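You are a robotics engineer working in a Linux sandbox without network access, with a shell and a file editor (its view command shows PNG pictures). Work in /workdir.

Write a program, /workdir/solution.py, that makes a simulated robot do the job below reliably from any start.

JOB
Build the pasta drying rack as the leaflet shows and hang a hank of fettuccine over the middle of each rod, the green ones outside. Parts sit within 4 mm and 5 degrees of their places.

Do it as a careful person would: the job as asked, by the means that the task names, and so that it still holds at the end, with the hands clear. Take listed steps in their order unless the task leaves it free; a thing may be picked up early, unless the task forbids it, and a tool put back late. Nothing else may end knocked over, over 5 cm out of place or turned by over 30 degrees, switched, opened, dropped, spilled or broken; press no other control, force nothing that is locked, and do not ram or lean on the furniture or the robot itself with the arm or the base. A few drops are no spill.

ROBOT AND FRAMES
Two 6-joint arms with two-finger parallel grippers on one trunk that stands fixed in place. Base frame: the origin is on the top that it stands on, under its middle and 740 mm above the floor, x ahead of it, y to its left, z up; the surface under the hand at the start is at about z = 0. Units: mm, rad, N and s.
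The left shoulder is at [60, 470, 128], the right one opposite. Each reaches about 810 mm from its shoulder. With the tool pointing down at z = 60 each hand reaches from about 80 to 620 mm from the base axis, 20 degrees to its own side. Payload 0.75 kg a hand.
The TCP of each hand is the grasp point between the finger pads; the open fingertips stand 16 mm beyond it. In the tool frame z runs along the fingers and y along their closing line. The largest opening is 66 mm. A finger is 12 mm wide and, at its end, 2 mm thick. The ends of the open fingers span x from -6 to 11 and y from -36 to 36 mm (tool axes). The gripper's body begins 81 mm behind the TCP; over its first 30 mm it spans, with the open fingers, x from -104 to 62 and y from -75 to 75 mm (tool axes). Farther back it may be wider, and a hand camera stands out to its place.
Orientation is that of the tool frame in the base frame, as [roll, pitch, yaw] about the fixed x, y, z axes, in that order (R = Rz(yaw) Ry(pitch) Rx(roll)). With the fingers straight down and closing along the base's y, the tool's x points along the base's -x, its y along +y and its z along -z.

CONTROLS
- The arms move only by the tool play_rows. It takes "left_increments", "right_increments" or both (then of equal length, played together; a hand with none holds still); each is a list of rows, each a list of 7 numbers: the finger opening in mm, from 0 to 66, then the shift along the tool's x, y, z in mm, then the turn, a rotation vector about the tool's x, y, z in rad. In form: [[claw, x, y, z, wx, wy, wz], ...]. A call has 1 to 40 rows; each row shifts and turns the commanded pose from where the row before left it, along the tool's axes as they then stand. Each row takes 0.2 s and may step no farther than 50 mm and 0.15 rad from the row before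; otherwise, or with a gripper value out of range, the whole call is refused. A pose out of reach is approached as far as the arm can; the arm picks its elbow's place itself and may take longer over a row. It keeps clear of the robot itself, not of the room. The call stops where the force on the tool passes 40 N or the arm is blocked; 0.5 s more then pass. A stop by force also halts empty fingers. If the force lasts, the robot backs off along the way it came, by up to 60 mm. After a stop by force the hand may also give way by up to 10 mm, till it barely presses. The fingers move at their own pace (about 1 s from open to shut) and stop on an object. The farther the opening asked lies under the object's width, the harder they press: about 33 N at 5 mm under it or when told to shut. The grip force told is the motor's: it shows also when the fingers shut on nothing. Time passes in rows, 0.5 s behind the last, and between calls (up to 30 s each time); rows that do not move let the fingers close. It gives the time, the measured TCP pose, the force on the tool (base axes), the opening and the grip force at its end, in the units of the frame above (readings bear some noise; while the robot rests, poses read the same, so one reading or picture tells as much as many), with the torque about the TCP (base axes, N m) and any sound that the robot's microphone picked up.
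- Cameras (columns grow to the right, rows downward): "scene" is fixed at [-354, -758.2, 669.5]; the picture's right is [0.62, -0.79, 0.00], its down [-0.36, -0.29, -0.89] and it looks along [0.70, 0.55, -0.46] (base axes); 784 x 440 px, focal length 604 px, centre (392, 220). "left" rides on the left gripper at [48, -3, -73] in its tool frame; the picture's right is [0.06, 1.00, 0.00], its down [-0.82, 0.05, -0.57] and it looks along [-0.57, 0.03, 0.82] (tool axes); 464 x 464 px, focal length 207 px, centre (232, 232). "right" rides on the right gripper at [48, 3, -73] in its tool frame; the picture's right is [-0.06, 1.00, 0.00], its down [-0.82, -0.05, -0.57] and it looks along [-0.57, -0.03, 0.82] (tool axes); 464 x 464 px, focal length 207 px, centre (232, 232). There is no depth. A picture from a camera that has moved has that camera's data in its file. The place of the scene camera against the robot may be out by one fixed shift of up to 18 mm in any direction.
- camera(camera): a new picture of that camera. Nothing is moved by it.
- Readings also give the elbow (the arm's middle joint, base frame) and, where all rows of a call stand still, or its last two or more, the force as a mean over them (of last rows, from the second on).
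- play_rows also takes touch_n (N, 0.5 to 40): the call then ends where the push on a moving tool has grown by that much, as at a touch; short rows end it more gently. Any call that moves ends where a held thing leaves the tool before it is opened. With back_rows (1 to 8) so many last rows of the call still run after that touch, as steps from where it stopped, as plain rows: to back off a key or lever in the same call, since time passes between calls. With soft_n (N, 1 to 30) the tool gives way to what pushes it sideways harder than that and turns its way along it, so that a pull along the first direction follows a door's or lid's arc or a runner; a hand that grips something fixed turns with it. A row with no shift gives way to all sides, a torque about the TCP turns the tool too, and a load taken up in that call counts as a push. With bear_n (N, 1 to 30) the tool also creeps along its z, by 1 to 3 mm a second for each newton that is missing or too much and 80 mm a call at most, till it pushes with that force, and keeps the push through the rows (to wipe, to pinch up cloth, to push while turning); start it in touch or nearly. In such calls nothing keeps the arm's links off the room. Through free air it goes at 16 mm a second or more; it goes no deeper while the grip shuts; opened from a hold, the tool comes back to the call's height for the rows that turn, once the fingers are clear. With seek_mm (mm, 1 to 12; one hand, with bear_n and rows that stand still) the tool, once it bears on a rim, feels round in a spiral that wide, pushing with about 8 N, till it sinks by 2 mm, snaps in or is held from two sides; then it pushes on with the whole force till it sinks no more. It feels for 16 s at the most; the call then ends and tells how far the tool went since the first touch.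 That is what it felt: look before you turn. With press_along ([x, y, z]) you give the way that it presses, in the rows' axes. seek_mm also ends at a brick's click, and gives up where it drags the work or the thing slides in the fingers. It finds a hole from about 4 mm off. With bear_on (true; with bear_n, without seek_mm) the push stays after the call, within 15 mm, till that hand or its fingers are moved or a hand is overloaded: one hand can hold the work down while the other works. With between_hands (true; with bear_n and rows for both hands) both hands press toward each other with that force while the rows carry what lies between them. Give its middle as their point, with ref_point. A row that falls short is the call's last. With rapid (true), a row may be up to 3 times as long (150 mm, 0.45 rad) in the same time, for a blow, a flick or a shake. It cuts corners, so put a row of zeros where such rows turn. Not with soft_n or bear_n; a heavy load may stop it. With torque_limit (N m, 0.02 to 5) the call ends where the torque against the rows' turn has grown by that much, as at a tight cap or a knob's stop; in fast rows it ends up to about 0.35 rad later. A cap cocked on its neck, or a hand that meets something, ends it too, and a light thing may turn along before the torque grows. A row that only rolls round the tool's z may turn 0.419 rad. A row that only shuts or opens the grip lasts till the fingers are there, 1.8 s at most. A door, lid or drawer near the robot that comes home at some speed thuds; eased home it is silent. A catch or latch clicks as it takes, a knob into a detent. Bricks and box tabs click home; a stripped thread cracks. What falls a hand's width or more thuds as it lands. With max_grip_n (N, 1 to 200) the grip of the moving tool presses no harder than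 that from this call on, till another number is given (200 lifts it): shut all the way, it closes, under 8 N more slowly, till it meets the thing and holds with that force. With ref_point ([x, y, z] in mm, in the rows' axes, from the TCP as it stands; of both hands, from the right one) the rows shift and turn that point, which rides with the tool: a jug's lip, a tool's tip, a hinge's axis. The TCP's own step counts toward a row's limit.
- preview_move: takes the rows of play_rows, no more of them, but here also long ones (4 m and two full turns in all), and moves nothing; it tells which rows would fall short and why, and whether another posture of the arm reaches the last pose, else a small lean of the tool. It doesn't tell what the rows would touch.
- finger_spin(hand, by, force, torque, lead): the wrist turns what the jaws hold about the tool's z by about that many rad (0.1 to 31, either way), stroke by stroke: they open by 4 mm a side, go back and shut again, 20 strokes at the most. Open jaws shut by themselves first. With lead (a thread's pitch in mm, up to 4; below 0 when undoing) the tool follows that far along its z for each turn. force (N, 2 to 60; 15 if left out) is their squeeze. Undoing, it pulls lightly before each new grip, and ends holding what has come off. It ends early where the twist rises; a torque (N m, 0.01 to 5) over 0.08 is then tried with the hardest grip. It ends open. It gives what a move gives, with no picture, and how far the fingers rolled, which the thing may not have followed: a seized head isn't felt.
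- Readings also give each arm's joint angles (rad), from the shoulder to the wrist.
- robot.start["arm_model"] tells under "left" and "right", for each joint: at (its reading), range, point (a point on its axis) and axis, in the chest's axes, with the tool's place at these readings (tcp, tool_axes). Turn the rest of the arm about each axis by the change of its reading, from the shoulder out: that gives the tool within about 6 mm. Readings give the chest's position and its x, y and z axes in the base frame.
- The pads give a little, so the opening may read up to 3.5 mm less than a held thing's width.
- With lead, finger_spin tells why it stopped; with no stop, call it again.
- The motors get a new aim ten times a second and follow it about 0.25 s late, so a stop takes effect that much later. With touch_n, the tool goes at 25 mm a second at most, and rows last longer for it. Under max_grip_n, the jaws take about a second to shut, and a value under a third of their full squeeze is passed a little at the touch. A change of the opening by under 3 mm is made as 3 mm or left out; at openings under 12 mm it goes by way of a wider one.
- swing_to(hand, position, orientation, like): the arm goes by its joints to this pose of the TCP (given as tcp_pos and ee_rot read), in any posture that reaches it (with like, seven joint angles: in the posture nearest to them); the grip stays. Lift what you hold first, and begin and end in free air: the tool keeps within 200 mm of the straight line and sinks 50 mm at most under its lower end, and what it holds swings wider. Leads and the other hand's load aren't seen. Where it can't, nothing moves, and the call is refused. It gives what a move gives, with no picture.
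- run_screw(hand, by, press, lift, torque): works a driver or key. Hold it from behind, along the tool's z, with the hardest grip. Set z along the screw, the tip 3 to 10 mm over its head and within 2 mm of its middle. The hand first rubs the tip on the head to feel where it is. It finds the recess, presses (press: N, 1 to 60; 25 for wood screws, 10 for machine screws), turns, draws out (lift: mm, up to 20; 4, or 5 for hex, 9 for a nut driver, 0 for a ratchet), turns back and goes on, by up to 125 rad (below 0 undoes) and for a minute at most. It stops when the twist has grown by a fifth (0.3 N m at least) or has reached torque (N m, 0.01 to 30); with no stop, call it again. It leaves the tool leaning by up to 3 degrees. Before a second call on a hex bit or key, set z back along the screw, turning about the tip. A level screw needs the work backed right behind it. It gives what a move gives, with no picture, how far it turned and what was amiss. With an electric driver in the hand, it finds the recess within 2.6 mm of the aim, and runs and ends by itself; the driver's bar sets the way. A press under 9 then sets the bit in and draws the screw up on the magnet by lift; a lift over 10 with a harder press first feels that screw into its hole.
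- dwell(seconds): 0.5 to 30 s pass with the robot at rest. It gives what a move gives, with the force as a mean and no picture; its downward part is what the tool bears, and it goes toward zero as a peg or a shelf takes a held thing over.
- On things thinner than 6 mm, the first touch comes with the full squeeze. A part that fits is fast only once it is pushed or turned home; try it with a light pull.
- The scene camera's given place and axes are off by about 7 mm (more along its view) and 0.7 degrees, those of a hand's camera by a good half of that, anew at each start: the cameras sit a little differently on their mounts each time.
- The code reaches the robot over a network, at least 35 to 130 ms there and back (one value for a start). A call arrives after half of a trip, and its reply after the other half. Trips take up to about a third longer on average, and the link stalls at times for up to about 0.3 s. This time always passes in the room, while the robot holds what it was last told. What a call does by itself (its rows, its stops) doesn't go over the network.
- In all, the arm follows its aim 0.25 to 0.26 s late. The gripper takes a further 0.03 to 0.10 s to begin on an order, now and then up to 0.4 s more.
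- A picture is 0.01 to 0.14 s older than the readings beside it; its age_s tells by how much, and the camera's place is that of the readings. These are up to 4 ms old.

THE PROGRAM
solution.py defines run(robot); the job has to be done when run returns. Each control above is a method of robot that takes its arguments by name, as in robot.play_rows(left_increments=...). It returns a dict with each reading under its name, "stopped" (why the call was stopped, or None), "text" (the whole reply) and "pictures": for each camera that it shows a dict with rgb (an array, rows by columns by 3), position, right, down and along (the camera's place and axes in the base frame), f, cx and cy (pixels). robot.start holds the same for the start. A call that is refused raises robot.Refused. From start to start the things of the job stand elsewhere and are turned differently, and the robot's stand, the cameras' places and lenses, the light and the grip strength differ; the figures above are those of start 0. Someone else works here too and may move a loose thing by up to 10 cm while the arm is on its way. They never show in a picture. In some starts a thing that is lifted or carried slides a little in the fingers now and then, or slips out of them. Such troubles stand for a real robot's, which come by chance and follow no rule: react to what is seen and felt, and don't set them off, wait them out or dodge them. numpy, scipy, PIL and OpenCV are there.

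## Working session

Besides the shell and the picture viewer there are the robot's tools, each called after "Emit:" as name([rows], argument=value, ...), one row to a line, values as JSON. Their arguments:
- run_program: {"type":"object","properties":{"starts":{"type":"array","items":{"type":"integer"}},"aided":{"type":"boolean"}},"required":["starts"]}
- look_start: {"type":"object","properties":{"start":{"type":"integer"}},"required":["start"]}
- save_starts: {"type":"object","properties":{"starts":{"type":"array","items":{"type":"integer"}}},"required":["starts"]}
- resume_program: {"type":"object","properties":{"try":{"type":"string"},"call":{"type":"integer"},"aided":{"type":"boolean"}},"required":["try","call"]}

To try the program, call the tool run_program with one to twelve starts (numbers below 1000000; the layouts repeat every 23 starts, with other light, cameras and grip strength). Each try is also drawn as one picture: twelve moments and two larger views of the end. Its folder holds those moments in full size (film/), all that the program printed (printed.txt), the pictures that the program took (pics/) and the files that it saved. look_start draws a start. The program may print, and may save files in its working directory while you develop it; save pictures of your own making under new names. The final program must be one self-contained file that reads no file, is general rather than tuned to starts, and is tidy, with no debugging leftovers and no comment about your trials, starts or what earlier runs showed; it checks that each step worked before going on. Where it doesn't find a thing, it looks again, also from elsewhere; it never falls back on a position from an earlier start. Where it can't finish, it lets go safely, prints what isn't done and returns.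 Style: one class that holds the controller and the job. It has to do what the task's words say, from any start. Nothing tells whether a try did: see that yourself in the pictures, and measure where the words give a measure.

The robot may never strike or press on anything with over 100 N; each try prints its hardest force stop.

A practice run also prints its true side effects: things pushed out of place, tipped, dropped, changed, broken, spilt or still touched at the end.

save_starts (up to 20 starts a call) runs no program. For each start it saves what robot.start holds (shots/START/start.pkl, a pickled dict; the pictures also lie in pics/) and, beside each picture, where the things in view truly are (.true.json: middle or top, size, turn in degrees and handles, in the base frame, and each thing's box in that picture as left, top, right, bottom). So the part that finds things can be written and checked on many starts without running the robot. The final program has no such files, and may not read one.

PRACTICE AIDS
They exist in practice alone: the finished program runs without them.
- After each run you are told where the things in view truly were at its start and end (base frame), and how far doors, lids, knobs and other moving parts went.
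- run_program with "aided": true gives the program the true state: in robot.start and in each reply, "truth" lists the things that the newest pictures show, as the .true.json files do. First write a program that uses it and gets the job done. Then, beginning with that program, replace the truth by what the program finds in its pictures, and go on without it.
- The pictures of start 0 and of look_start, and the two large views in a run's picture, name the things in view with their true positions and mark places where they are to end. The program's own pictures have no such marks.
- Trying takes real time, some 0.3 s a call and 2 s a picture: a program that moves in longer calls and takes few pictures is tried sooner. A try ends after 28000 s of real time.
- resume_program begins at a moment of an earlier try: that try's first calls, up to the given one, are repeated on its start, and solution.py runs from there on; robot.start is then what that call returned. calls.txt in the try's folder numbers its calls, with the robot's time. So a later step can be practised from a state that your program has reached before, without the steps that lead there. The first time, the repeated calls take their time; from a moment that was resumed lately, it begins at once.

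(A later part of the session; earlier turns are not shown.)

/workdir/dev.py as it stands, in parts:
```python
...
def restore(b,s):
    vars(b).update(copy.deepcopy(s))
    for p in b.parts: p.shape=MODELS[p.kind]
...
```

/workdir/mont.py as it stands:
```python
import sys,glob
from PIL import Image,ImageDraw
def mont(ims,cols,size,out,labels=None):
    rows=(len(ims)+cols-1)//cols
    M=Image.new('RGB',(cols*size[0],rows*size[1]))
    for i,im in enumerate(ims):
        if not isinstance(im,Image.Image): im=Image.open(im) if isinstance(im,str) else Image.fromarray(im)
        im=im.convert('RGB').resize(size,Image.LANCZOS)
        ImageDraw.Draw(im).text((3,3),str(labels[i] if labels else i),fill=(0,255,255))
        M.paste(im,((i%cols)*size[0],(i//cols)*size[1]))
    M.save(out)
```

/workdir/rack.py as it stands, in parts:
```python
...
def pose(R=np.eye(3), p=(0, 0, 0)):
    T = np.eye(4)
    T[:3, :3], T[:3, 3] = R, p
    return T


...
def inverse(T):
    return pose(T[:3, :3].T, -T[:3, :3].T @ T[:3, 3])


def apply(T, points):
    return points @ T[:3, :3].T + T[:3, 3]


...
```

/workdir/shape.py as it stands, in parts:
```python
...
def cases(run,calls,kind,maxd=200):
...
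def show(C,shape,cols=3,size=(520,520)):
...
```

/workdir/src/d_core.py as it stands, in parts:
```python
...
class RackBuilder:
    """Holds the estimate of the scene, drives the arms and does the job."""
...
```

View /workdir/runs/021_start0/film.png

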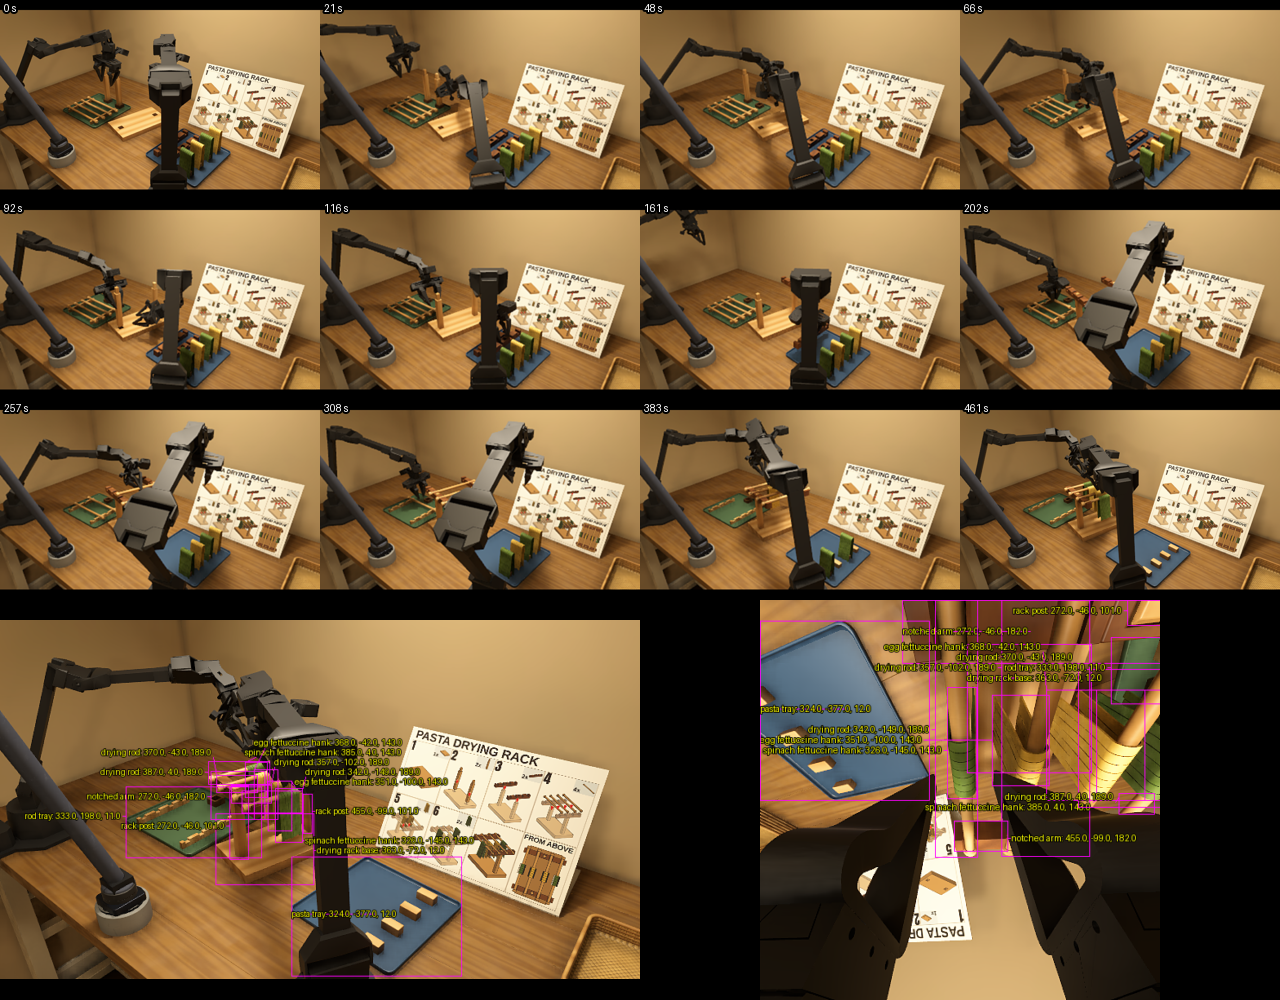

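```bash
cd /workdir; grep -v '^  look' runs/021_start0/printed.txt | head -150
```

```text
PLAN post r 0.3 w22 l60/60 t 10.7
width 21.0 inhand [-0.9  0.1 -2.1 -0.2  1.   0. ]
  at 26 [ 0.5  0.7 32.3] [-0.2  0.2 -0.1]
  at 29 [-0.6  0.8 26.5] [-0.1 -0.2 -0. ]
  at 30 [-0.1  0.7 23.7] [ 0.  -0.1  0. ]
  at 31 [-0.1  0.8 22.7] [ 0.1 -0.1  0. ]
  at 32 [ 0.2  0.4 22.5] [ 0.1 -0.1  0. ]
  at 33 [ 0.4 -0.1 17.7] [0.  0.4 0.3]
  at 36 [-1.5  0.6 29.1] [ 0.4 -0.3  0.4]
  at 39 [ 0.5  0.7 26.9] [-0.5  0.  -0. ]
  at 40 [ 0.8 -0.4 25.2] [-0.5  0.2 -0.1]
  at 41 [ 0.8 -1.3 23.1] [-0.1  0.3 -0.1]
  at 42 [-0.2 -1.3 21. ] [0.4 0.  0.2]
  at 43 [-0.7  1.2 22.2] [ 0.1 -0.1  0.1]
  at 44 [ 0.5  1.8 17.8] [-0.1  0.3  0.2]
  at 47 [ 0.4 -0.4 30.7] [0.4 0.1 0.1]
  at 50 [-0.8  0.2 27.9] [-0.1 -0.1  0. ]
  at 51 [-0.2  1.6 24.4] [-0.1 -0.1  0.4]
  at 52 [ 0.4 -0.6 22.3] [ 0.1 -0.   0.2]
  at 53 [ 0.  -0.7 22.3] [ 0.1 -0.   0.2]
  at 54 [-0.5  0.4 22.2] [0.  0.  0.1]
  at 55 [-0.2  0.6 13.6] [ 0.2  0.2 -0. ]
  at 56 [-0.3  0.6  9.3] [ 0.2  0.1 -0.3]
  at 57 [ 0.1  0.9 -0.2] [ 0.3  0.1 -0.1]
END [ 0.4 -0.9 -0.6  0.2  0.1 -0.3] [453.8 -96.2 100.8] [([455.0, -99.0, 101.0], 164.0, 0)]
PLAN post l 0.1 w22 l44/45 t 66.0
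width 21.0 inhand [-0.2  0.3  0.   0.3  0.1  0.4]
  at 77 [-1.7  1.4 31.4] [-0.2 -0.5 -0.3]
  at 80 [ 0.8  0.2 25.7] [-0.2 -0.1 -0.2]
  at 81 [ 1.1 -0.3 24.1] [-0.1  0.1  0.1]
  at 82 [ 0.3  0.2 22.7] [-0.2 -0.1  0.1]
  at 83 [ 0.6 -1.1 13.6] [ 0.2  0.3 -0.1]
  at 84 [ 0.9 -1.5 10.7] [ 0.5  0.5 -0.1]
  at 85 [ 0.9 -1.5  1.4] [0.5 0.1 0.4]
END [-0.1  0.2  0.5 -0.1 -0.  -0. ] [271.2 -46.3 100.9] [([272.0, -46.0, 101.0], -106.0, 0)]
PLAN bar r 1.6 w47 l31/30 t 103.0
width 46.2 inhand [-1.1  0.  -0.2  0.1 -0.2 -0.4]
  at 106 [ 0.6  1.9 37.6] [ 0.2 -0.3  0. ]
  at 109 [ 0.2 -0.2 33.6] [ 0.4 -0.3 -0.2]
  at 110 [-0.2  0.1 32.6] [-0.   0.2 -0.2]
  at 111 [-1.2  0.1 22.1] [-0.   0.2  0.2]
  at 112 [-0.9  0.8 13.2] [0.  0.1 0.2]
  at 113 [-0.1 -0.3 -0.3] [-0.3  0.2  0.3]
END [ 0.3 -0.3 -0.2 -0.1  0.8  0.4] [453.3 -97.2 183.2] [([455.0, -98.0, 182.0], -16.0, 0)]
PLAN bar r 1.8 w24 l1/0 t 138.6
width 23.4 inhand [-0.  -1.6  1.   0.2  0.9  0.1]
  at 133 [-0.   1.3 39.8] [ 0. -0.  0.]
  at 136 [-0.5  0.3 32.5] [ 0.3 -0.2  0.2]
  at 137 [ 1.4 -0.5 31.3] [ 0.   0.3 -0.1]
  at 138 [ 1.3 -0.9 30.8] [ 0.   0.3 -0.1]
  at 139 [ 0.4 -0.3 30.7] [ 0.   0.2 -0.2]
  at 140 [ 0.3  0.3 22.2] [ 0.1  0.2 -0.2]
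  at 141 [-0.   0.4 12.5] [0.1 0.2 0.1]
  at 142 [-0.   0.5  0. ] [-0.4  0.3  0.1]
END [-0.1 -0.2  0.6 -0.2 -0.5  0.1] [270.3 -46.6 183.5] [([272.0, -46.0, 182.0], 164.0, 0)]
PLAN rod l 1.2 w12 l0/60 t 182.2
width 10.6 inhand [ 1.2  0.  -0.   0.4 -0.1  0. ]
  at 160 [ 0.5 -0.1 20.2] [ 0.5 -0.1 19.5] [-0.2 -0.2  0. ]
  at 162 [ 0.1 -1.1 17.9] [ 0.3 -0.1 16.1] [-0.1 -0.5  0.3]
  at 163 [-1.2  0.5 15.9] [-1.1  0.9 14.7] [ 0.  -0.4  0.1]
  at 164 [0.  0.1 4.5] [0.  0.2 3.9] [-0.2 -0.2  0. ]
  at 165 [0.  0.  4.4] [0.  0.1 3.8] [-0.2 -0.2  0. ]
  at 166 [-0.6 -0.7 -3.3] [-0.8 -1.6 -2.7] [ 0.4  0.2 -0.3]
END [ 1.5 -0.7  0.5 -0.2  0.4 -0.6] [ 340.1 -149.4  188.8] [([342.0, -149.0, 189.0], -16.0, 67)]
PLAN rod l 0.4 w12 l1/60f t 221.1
width 10.6 inhand [-3.3 -1.8  1.  -0.1 -0.3 -0. ]
  at 182 [-2.  -0.5 24. ] [-2.1 -0.8 23.5] [-0.  -0.2 -0.1]
  at 184 [-0.7 -0.8 18. ] [-0.8 -0.9 16.9] [-0.1 -0.3 -0. ]
  at 185 [-0.4  0.4 14.3] [-0.6 -0.4 14.1] [-0.2 -0.1 -0.3]
  at 186 [ 0.1 -0.8  9. ] [ 0.3 -0.2  7.8] [ 0.4 -0.4  0.2]
  at 188 [ 0.7  0.4 25.6] [ 0.5  0.  25.2] [ 0.  -0.1 -0.1]
  at 190 [-1.4  0.3 18.7] [-1.7 -0.6 18.4] [ 0.1 -0.1 -0.3]
  at 191 [-0.4  0.1 16.6] [-0.4  0.2 16.6] [-0.  0.  0.]
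  at 192 [-0.6 -1.3  8.7] [-0.3 -0.2  6. ] [ 0.3 -0.8  0.3]
  at 194 [ 0.  -0.7 23. ] [-0.2 -1.4 21.1] [-0.1 -0.6 -0.2]
  at 196 [-0.3 -0.3 17.5] [-0.5 -0.8 16.9] [-0.3 -0.2 -0.2]
  at 197 [-0.5  0.6 15.9] [-0.7  0.1 15.2] [-0.3 -0.2 -0.2]
  at 198 [0.5 0.2 4. ] [0.9 1.6 3.7] [ 0.1 -0.1  0.4]
  at 199 [0.7 0.5 3.7] [0.9 1.5 3.3] [ 0.  -0.1  0.3]
  at 200 [ 0.1 -0.2  0.4] [ 0.2 -0.   2.4] [0.6 0.6 0.1]
END [-0.8 -0.5  0.6 -0.1 -0.3 -0.2] [ 355.4 -103.1  188.8] [([356.0, -105.0, 188.0], -16.0, 65)]
PLAN rod l 0.6 w12 l0/45 t 266.5
width 8.5 inhand [-2.7 -1.6  1.3  0.1 -0.2 -0. ]
  at 216 [-0.6 -0.4 21.5] [-0.4  0.  20.5] [-0.  -0.3  0.1]
  at 218 [-0.7  0.5 17.5] [-0.8  0.1 17.5] [-0.1 -0.  -0.1]
  at 219 [-0.8  0.5 14.9] [-1.  -0.3 13.5] [-0.3 -0.4 -0.2]
  at 220 [-0.4 -0.3  8.8] [-0.6 -1.2  8.3] [ 0.1 -0.1 -0.3]
  at 222 [-0.5  0.2 24.2] [-0.5  0.1 23.2] [-0.1 -0.3 -0. ]
  at 224 [ 0.8 -0.6 19.4] [ 0.9 -0.2 20.7] [-0.2  0.4  0.1]
  at 225 [-1.  -0.7 17.5] [-1.  -0.8 17.5] [ 0.  0. -0.]
  at 226 [0.2 0.2 5.2] [ 0.  -0.5  5.9] [ 0.2  0.2 -0.2]
  at 227 [0.2 0.2 3.8] [ 0.1 -0.1  4. ] [ 0.1  0.1 -0.1]
  at 228 [0.4 0.6 0. ] [0.3 0.3 0.6] [ 0.   0.2 -0.1]
END [ 1.  -0.3 -1.9 -0.3  0.2 -0.7] [368.7 -43.8 188.7] [([371.0, -43.0, 189.0], -16.0, 42)]
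PLAN rod l 0.8 w12 l5/45f t 303.0
width 10.6 inhand [ 2.   0.6 -0.6 -0.4  0.3  0.4]
  at 243 [-0.5 -1.6 23.7] [-0.2 -0.4 23.2] [-0.2 -0.2  0.4]
  at 245 [-0.8 -0.1 19. ] [-0.9 -0.2 18.4] [-0.4 -0.2 -0. ]
  at 246 [-0.4 -0.1 14.4] [-0.5 -0.5 14.4] [-0.2  0.  -0.1]
  at 247 [0.1 0.4 7.4] [0.4 1.8 5.7] [ 0.1 -0.5  0.4]
  at 248 [0.3 0.4 7. ] [0.6 1.4 6.1] [ 0.2 -0.3  0.3]
  at 249 [ 1.   0.7 -0.4] [1.2 1.2 0.4] [0.3 0.2 0.2]
END [ 0.5 -0.1  0.2 -0.2  0.7  0.8] [384.2   4.2 188.6] [([387.0, 4.0, 189.0], 164.0, 45)]
PLAN yellow hank r 5.0 w50 l30/30 t 331.9
width 48.2 inhand [ 0.  -1.6  2.8 -1.2  0.1 -0.8]
  at 264 [  1.8  -1.3 120.6] [-0.1  0.3  0.1]
  at 266 [  0.6   0.4 112.4] [-0.   0.1 -0.3]
  at 267 [  0.6   0.6 112.2] [-0.   0.2 -0.1]
  at 268 [ -0.3   0.6 101.9] [-0.   0.1  0.1]
  at 269 [-0.4  0.3 88.7] [ 0.2 -0.   0. ]
  at 270 [-0.6  1.1 68.8] [ 0.2 -0.   0.2]
  at 271 [-1.   0.7 50.1] [0.1 0.  0.4]
  at 272 [ 0.   1.6 32.9] [-0.  -0.   0.1]
  at 273 [-0.3  0.5 12.6] [ 0.2 -0.  -0. ]
END [ 0.2 -1.   0.4 -0.8  0.1 -0.1] [366.  -40.4 143.8] [([368.0, -42.0, 143.0], -16.0, 0)]
PLAN yellow hank r 1.6 w18 l29/30 t 362.4
width 21.1 inhand [-4.8  0.4  1.6  1.   2.  -1.4]
  at 288 [ -1.9   1.4 119.8] [ 0.  -0.3  0.2]
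  at 290 [  1.3  -0.9 114.1] [ 0.  -0.2  0. ]
  at 291 [  0.6  -0.5 112.6] [-0.  -0.2 -0.3]
  at 292 [ -0.1  -0.3 100.6] [0.1 0.  0. ]
  at 293 [-0.5 -0.7 85.7] [ 0.1  0.1 -0. ]
  at 294 [-0.5  0.7 63.3] [ 0.1  0.1 -0. ]
  at 295 [-0.7  1.6 41.8] [0.1 0.  0.3]
  at 296 [-0.2  0.3 19.3] [-0.1  0.3 -0.2]
  at 297 [ 1.6  0.7 -0.8] [-0.4  0.6 -0.2]
END [ 1.3 -0.6 -0.2 -0.9  1.  -0.5] [ 353.1 -100.   142.9] [([351.0, -100.0, 143.0], 164.0, 0)]
PLAN green hank r 6.3 w50 l45/45f t 395.0
width 48.0 inhand [-0.5  0.1  0.3 -0.5  0.6  1. ]
  at 313 [  0.2   0.4 117.6] [-0.1 -0.2  0. ]
  at 315 [  0.8  -1.3 114.3] [ 0.4  0.1 -0.1]
  at 316 [  0.9   0.6 111.8] [-0.  -0.  -0.3]
  at 317 [ -0.9  -0.6 100.5] [ 0.3 -0.   0.1]
  at 318 [-1.1 -0.2 89.7] [ 0.2 -0.1  0.2]
  at 319 [-1.4  0.4 69.4] [ 0.2 -0.   0.2]
  at 320 [-1.9  0.6 53. ] [-0.   0.1  0.3]
  at 321 [-0.8  1.2 33. ] [-0.2 -0.  -0.1]
  at 322 [-0.2  1.  12.8] [-0.   0.2  0.1]
END [ 1.2 -0.9  0.1 -1.3 -0.   0.4] [383.8   6.3 143.2] [([385.0, 4.0, 143.0], 164.0, 0)]
PLAN green hank r 1.4 w18 l15/16 t 430.6
width 21.1 inhand [-1.  -0.   3.1  0.   0.1  0.2]
  at 337 [  0.2  -0.3 120.4] [ 0.   0.1 -0.3]
  at 339 [ -0.3   1.1 113.5] [-0.  -0.1  0.1]
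  at 340 [ -0.2   0.2 111.6] [-0.1 -0.2  0. ]
  at 341 [ -0.3  -0.5 101.3] [-0.1 -0.2  0. ]
  at 342 [ 0.1  0.6 86.1] [-0.1 -0.2 -0.3]
  at 343 [-1.4 -0.2 63.4] [-0.1 -0.1 -0.3]
  at 344 [-1.3  0.4 41.2] [-0.1 -0.1  0. ]
  at 345 [-0.4  0.8 20.9] [-0.3 -0.   0.2]
  at 346 [ 0.3  1.3 -1.1] [-0.4  0.1 -0.1]
```

```bash
cd /workdir && python3 - <<'E'
from dev import *
from mont import mont
np.set_printoptions(precision=1)
log,sn=pickle.load(open('runs/021_start0/dev.pkl','rb'))
B=RackBuilder.__new__(RackBuilder)
for n in sorted(sn):
    if n<165: continue
    restore(B,sn[n][2]);base=B.steps[0][0].supports[0].part
    print(n,sn[n][0][0],base.pose[:2,3],*[f"{apply(inverse(base.pose),s.part.pose[:3,3])}{int(100*(s.part.quality or 0))}" for s in B.steps[1]+B.steps[2] if s.part])
mont([f'runs/021_start0/ov/{n:03d}.jpg' for n in (287,301,326,336,338,350)],3,(620,620),'v/m.png')
E
```

```text
167 l [362.7 -72.1] [-96.7   2.2 169.9]94 [ 94.5   0.6 172.3]0
170 l [362.7 -72.1] [-98.3   1.8 168.9]80 [ 94.5   0.6 172.3]0
172 l [362.7 -72.1] [-98.3   1.8 168.9]0 [ 94.5   0.5 172.3]0 [ -0.8  80.5 176.9]0
174 l [362.7 -72.1] [-98.3   1.7 169. ]0 [ 94.5   0.5 172.3]0 [ -0.8  80.5 176.9]0
179 l [362.7 -72.1] [-98.3   1.7 169. ]0 [ 94.5   0.5 172.3]0 [ -0.8  80.5 176.9]0
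181 l [362.7 -72.1] [-98.3   1.7 169. ]0 [ 94.5   0.5 172.3]0 [ -0.9  80.7 176.9]100
183 l [362.7 -72.1] [-98.6   1.7 168.8]76 [ 94.5   0.5 172.3]0 [ -0.9  80.7 176.9]0
187 l [362.7 -72. ] [-98.2   1.5 169. ]90 [ 94.5   0.5 172.3]0 [ -1.   82.5 175.6]96
189 l [362.7 -72. ] [-98.3   1.5 169. ]93 [ 94.5   0.5 172.3]0 [ -1.1  82.5 175.6]0
193 l [362.7 -72. ] [-98.4   1.4 169.1]95 [ 94.5   0.5 172.3]0 [ -1.1  82.6 175.5]91
195 l [362.7 -72. ] [-98.5   1.4 169. ]78 [ 94.5   0.5 172.3]0 [ -1.1  82.6 175.5]0
201 l [362.7 -72. ] [-98.5   1.4 169.1]82 [ 94.5   0.5 172.3]0 [ -1.7  83.  175.2]85
204 l [362.7 -72. ] [-98.2   1.4 169.4]92 [ 94.1   2.8 171.6]99 [ -1.7  82.9 175.3]90
206 l [362.7 -72. ] [-98.1   1.3 169.5]0 [ 94.1   2.8 171.6]0 [ -3.   31.7 177. ]0 [ -1.7  82.8 175.3]0
208 l [362.7 -72. ] [-98.1   1.3 169.5]0 [ 94.2   2.8 171.6]0 [ -3.   31.7 177. ]0 [ -1.7  82.8 175.3]0
213 l [362.7 -72. ] [-98.1   1.3 169.5]0 [ 94.2   2.8 171.6]0 [ -3.   31.7 177. ]0 [ -1.7  82.8 175.3]0
215 l [362.7 -72. ] [-98.1   1.4 169.5]0 [ 94.4   3.7 171.2]97 [ -4.   33.3 176.3]96 [ -1.3  82.9 175.4]99
217 l [362.6 -72. ] [-98.5   1.8 169.5]91 [ 94.2   2.9 171.7]98 [ -4.6  33.2 176.4]100 [ -1.   82.7 175.4]93
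221 l [362.6 -71.9] [-98.5   1.9 169.5]92 [ 94.3   3.2 171.5]100 [ -4.7  33.3 176.5]100 [ -1.   82.8 175.4]91
223 l [362.6 -71.9] [-98.6   2.  169.6]0 [ 94.3   3.2 171.5]97 [ -5.4  33.6 176.3]99 [ -0.8  82.6 175.5]94
229 l [362.6 -71.9] [-98.7   2.1 169.4]86 [ 94.3   3.2 171.6]0 [ -5.3  33.8 176.4]97 [  0.1  81.5 176.2]92
232 l [362.6 -72. ] [-95.7   0.1 171.5]87 [ 94.2   2.6 171.9]87 [ -5.5  33.6 176.5]97 [  0.1  80.5 178.3]96
234 l [362.7 -72. ] [-95.7   0.1 171.5]0 [ 94.2   2.6 171.9]0 [  0.3 -28.8 176.8]0 [ -5.4  33.6 176.5]0 [  0.1  80.5 178.3]0
236 l [362.7 -72. ] [-95.7   0.1 171.5]0 [ 94.2   2.6 171.9]0 [  0.3 -28.9 176.8]0 [ -5.4  33.6 176.5]0 [  0.1  80.5 178.3]0
240 l [362.7 -72. ] [-95.7   0.1 171.5]0 [ 94.2   2.6 171.9]0 [  0.3 -28.9 176.8]0 [ -5.4  33.6 176.4]0 [  0.1  80.4 178.3]0
242 l [362.7 -72. ] [-97.    0.4 170.6]91 [ 94.2   2.7 171.8]77 [  0.3 -28.9 176.9]0 [ -5.5  33.6 176.4]97 [  0.2  79.3 178.9]93
244 l [362.7 -72. ] [-97.6   0.6 170.2]91 [ 94.3   2.9 171.6]95 [  0.5 -29.5 177.5]100 [ -5.3  33.4 176.6]95 [  0.3  78.1 179.5]93
250 l [362.7 -72. ] [-99.    1.6 169.1]75 [ 94.3   2.6 171.8]0 [  1.3 -31.2 179.2]99 [ -3.3  32.1 177.4]91 [  0.6  77.1 179.8]91
253 l [362.7 -72. ] [-98.3   1.4 169.4]78 [ 94.2   0.4 171.5]90 [  1.6 -31.  179. ]98 [ -3.1  32.2 177.4]89 [  0.6  77.2 179.8]94
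255 r [362.7 -72. ] [-98.3   1.4 169.4]0 [ 94.2   0.4 171.5]0 [ -1.5 -79.2 176.7]0 [  1.6 -31.  179. ]0 [ -3.1  32.2 177.4]0 [  0.6  77.2 179.8]0
257 r [362.7 -72. ] [-98.3   1.4 169.4]0 [ 94.2   0.4 171.5]0 [ -1.5 -79.2 176.7]0 [  1.6 -31.  179. ]0 [ -3.1  32.2 177.4]0 [  0.6  77.2 179.8]0
261 r [362.7 -72. ] [-98.3   1.4 169.4]0 [ 94.2   0.4 171.5]0 [ -1.5 -79.2 176.7]0 [  1.6 -31.  179. ]0 [ -3.1  32.2 177.4]0 [  0.6  77.2 179.8]0
263 r [362.7 -72. ] [-96.1  -0.1 170.6]78 [ 94.2   0.3 171.7]82 [ -2.1 -80.4 177.9]68 [  3.9 -30.5 178.6]61 [ -3.1  32.2 177.4]0 [  0.7  76.9 179.8]0
265 r [362.7 -72. ] [-95.9  -0.2 170.7]69 [ 94.2   0.4 171.7]81 [ -2.1 -80.3 178. ]70 [  3.9 -30.4 178.6]64 [ -3.1  32.2 177.4]0 [  0.7  76.9 179.8]0
274 r [362.7 -72. ] [-95.8  -0.2 170.5]93 [ 94.3   0.4 171.7]88 [  3.8 -82.3 177.3]93 [  3.6 -30.4 178.5]73 [ -1.5  30.2 178.3]77 [  0.9  76.  180.1]0
277 r [362.7 -72. ] [-95.7  -0.3 170.6]74 [ 94.3   0.4 171.7]77 [  1.4 -83.8 176.4]70 [  3.7 -30.4 178.5]69 [ -1.   30.1 178.4]72 [  0.9  75.9 180.2]0
279 r [362.8 -72. ] [-95.7  -0.3 170.5]0 [ 94.3   0.4 171.6]85 [  1.5 -83.8 176.4]0 [  3.7 -30.4 178.4]0 [ -1.   30.1 178.4]0 [ 10.2  79.3 178.8]59
281 r [362.8 -72. ] [-95.7  -0.3 170.5]0 [ 94.3   0.4 171.5]91 [  1.5 -83.8 176.3]0 [  3.7 -30.4 178.4]0 [ -1.1  30.1 178.3]62 [ 10.3  79.2 178.8]51
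285 r [362.8 -72. ] [-95.7  -0.3 170.5]0 [ 94.3   0.4 171.5]0 [  1.5 -83.8 176.3]0 [  3.7 -30.4 178.4]0 [ -1.1  30.1 178.3]0 [ 10.5  79.8 178.5]84
287 r [362.8 -71.9] [-95.7  -0.4 170.6]92 [ 94.3   0.4 171.5]0 [ -0.1 -81.  177.8]71 [  3.7 -30.4 178.4]85 [ -1.1  30.  178.4]100 [ 10.5  80.1 178.5]77
289 r [362.8 -72. ] [-95.7  -0.4 170.6]88 [ 94.3   0.4 171.5]0 [ -0.3 -80.8 177.9]71 [  3.7 -30.4 178.5]92 [ -1.1  30.  178.4]100 [ 11.3  80.2 178.4]83
298 r [362.8 -72. ] [-95.7  -0.4 170.6]88 [ 94.3   0.4 171.5]0 [ -0.3 -80.8 177.9]0 [  3.7 -30.4 178.4]0 [ -1.1  30.1 178.3]88 [ 11.3  80.2 178.4]80
301 r [362.8 -72. ] [-95.7  -0.4 170.5]82 [ 94.3   0.3 171.4]82 [ -0.5 -80.8 177.9]96 [  3.7 -30.5 178.4]82 [ -1.   30.1 178.3]84 [ 11.3  80.3 178.3]97
303 r [362.8 -72. ] [-95.7  -0.4 170.5]0 [ 94.3   0.3 171.4]0 [ -0.5 -80.8 177.9]0 [  3.7 -30.5 178.4]0 [ -1.   30.1 178.3]0 [ 11.3  80.3 178.3]0
305 r [362.8 -72. ] [-95.7  -0.4 170.5]0 [ 94.3   0.3 171.4]0 [ -0.5 -80.8 177.9]0 [  3.7 -30.5 178.4]0 [ -1.   30.1 178.3]0 [ 11.3  80.3 178.3]0
310 r [362.8 -72. ] [-95.7  -0.4 170.5]0 [ 94.3   0.3 171.4]0 [ -0.5 -80.8 177.9]0 [  3.7 -30.5 178.4]0 [ -1.   30.1 178.3]0 [ 11.3  80.3 178.3]0
312 r [362.8 -72. ] [-95.8  -0.5 170.5]71 [ 94.4   0.3 171.4]87 [ -0.5 -80.9 177.9]0 [  3.7 -30.5 178.4]92 [ -1.   30.1 178.3]94 [ 12.1  80.3 178.4]88
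314 r [362.8 -72. ] [-95.8  -0.4 170.5]75 [ 94.4   0.3 171.4]90 [ -0.5 -80.9 177.9]0 [  3.7 -30.5 178.4]87 [ -1.   30.1 178.3]98 [ 12.1  80.3 178.4]92
323 r [362.8 -72. ] [-95.8  -0.4 170.5]78 [ 94.4   0.3 171.5]85 [ -1.1 -80.4 178.2]72 [  3.7 -30.5 178.4]0 [ -1.1  30.1 178.3]100 [ 12.   80.3 178.4]0
326 r [362.8 -72. ] [-95.9  -0.4 170.5]84 [ 94.4   0.3 171.5]87 [ -1.2 -80.2 178.3]77 [  3.7 -30.5 178.4]65 [ -1.1  30.1 178.3]94 [ 12.   80.3 178.4]95
328 r [362.8 -72. ] [-95.9  -0.4 170.5]0 [ 94.4   0.3 171.5]0 [ -1.2 -80.2 178.3]0 [  3.7 -30.5 178.4]0 [ -1.1  30.1 178.3]0 [ 12.   80.3 178.4]0
330 r [362.8 -72. ] [-95.9  -0.4 170.5]0 [ 94.4   0.3 171.5]0 [ -1.2 -80.2 178.3]0 [  3.7 -30.5 178.4]0 [ -1.1  30.1 178.3]0 [ 12.   80.3 178.4]0
334 r [362.8 -72. ] [-95.9  -0.4 170.5]0 [ 94.4   0.3 171.5]0 [ -1.2 -80.2 178.3]0 [  3.7 -30.5 178.4]0 [ -1.1  30.1 178.3]0 [ 12.   80.3 178.4]0
336 r [362.8 -72. ] [-95.9  -0.5 170.5]77 [ 94.4   0.3 171.5]0 [ -1.3 -80.2 178.3]73 [  3.7 -30.5 178.5]78 [ -1.1  30.1 178.3]65 [ 12.   80.3 178.4]97
338 r [362.8 -72. ] [-95.9  -0.5 170.5]77 [ 94.4   0.3 171.5]99 [ -1.3 -80.3 178.3]78 [  3.7 -30.5 178.5]70 [ -1.1  30.1 178.3]72 [ 11.9  80.3 178.4]92
347 r [362.8 -72. ] [-95.9  -0.5 170.5]89 [ 94.4   0.3 171.5]78 [ -1.3 -80.2 178.3]0 [  3.7 -30.5 178.5]0 [ -1.1  30.  178.3]89 [ 11.4  80.3 178.5]84
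350 r [362.8 -72. ] [-95.9  -0.4 170.5]86 [ 94.4   0.3 171.5]76 [ -1.3 -80.2 178.3]0 [  3.7 -30.5 178.5]40 [ -1.1  30.  178.3]91 [ 11.3  80.3 178.4]78
```

View /workdir/v/m.png

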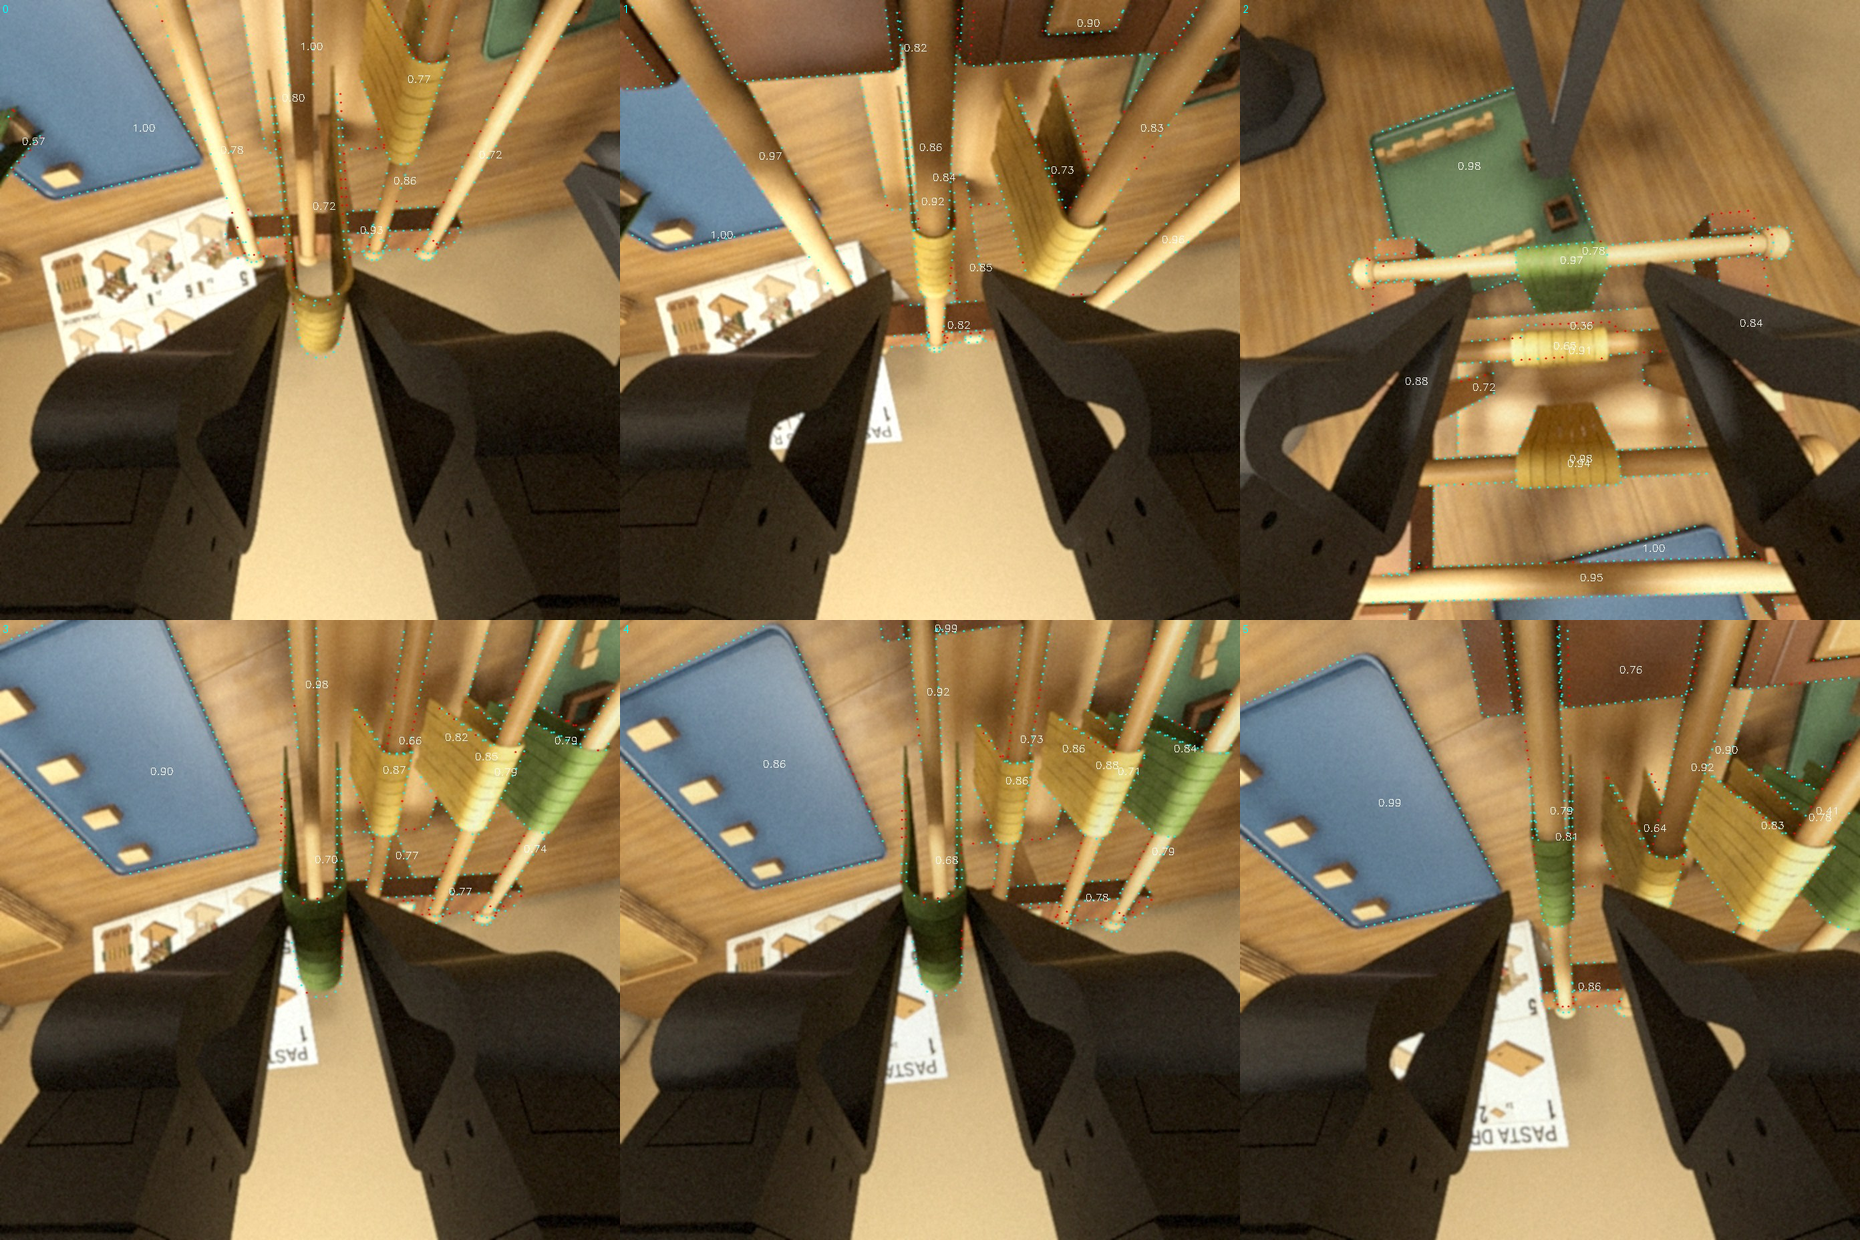

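```bash
cd /workdir && python3 - <<'E'
from shape import *
C=cases('021_start0',[255,257,261,279,281,285,303,305,310,328,330,334],'hank',175);print(len(C))
show(C[::max(1,len(C)//12)][:12],MODELS['green hank'],4,(470,470))
E
```

```text
16
```

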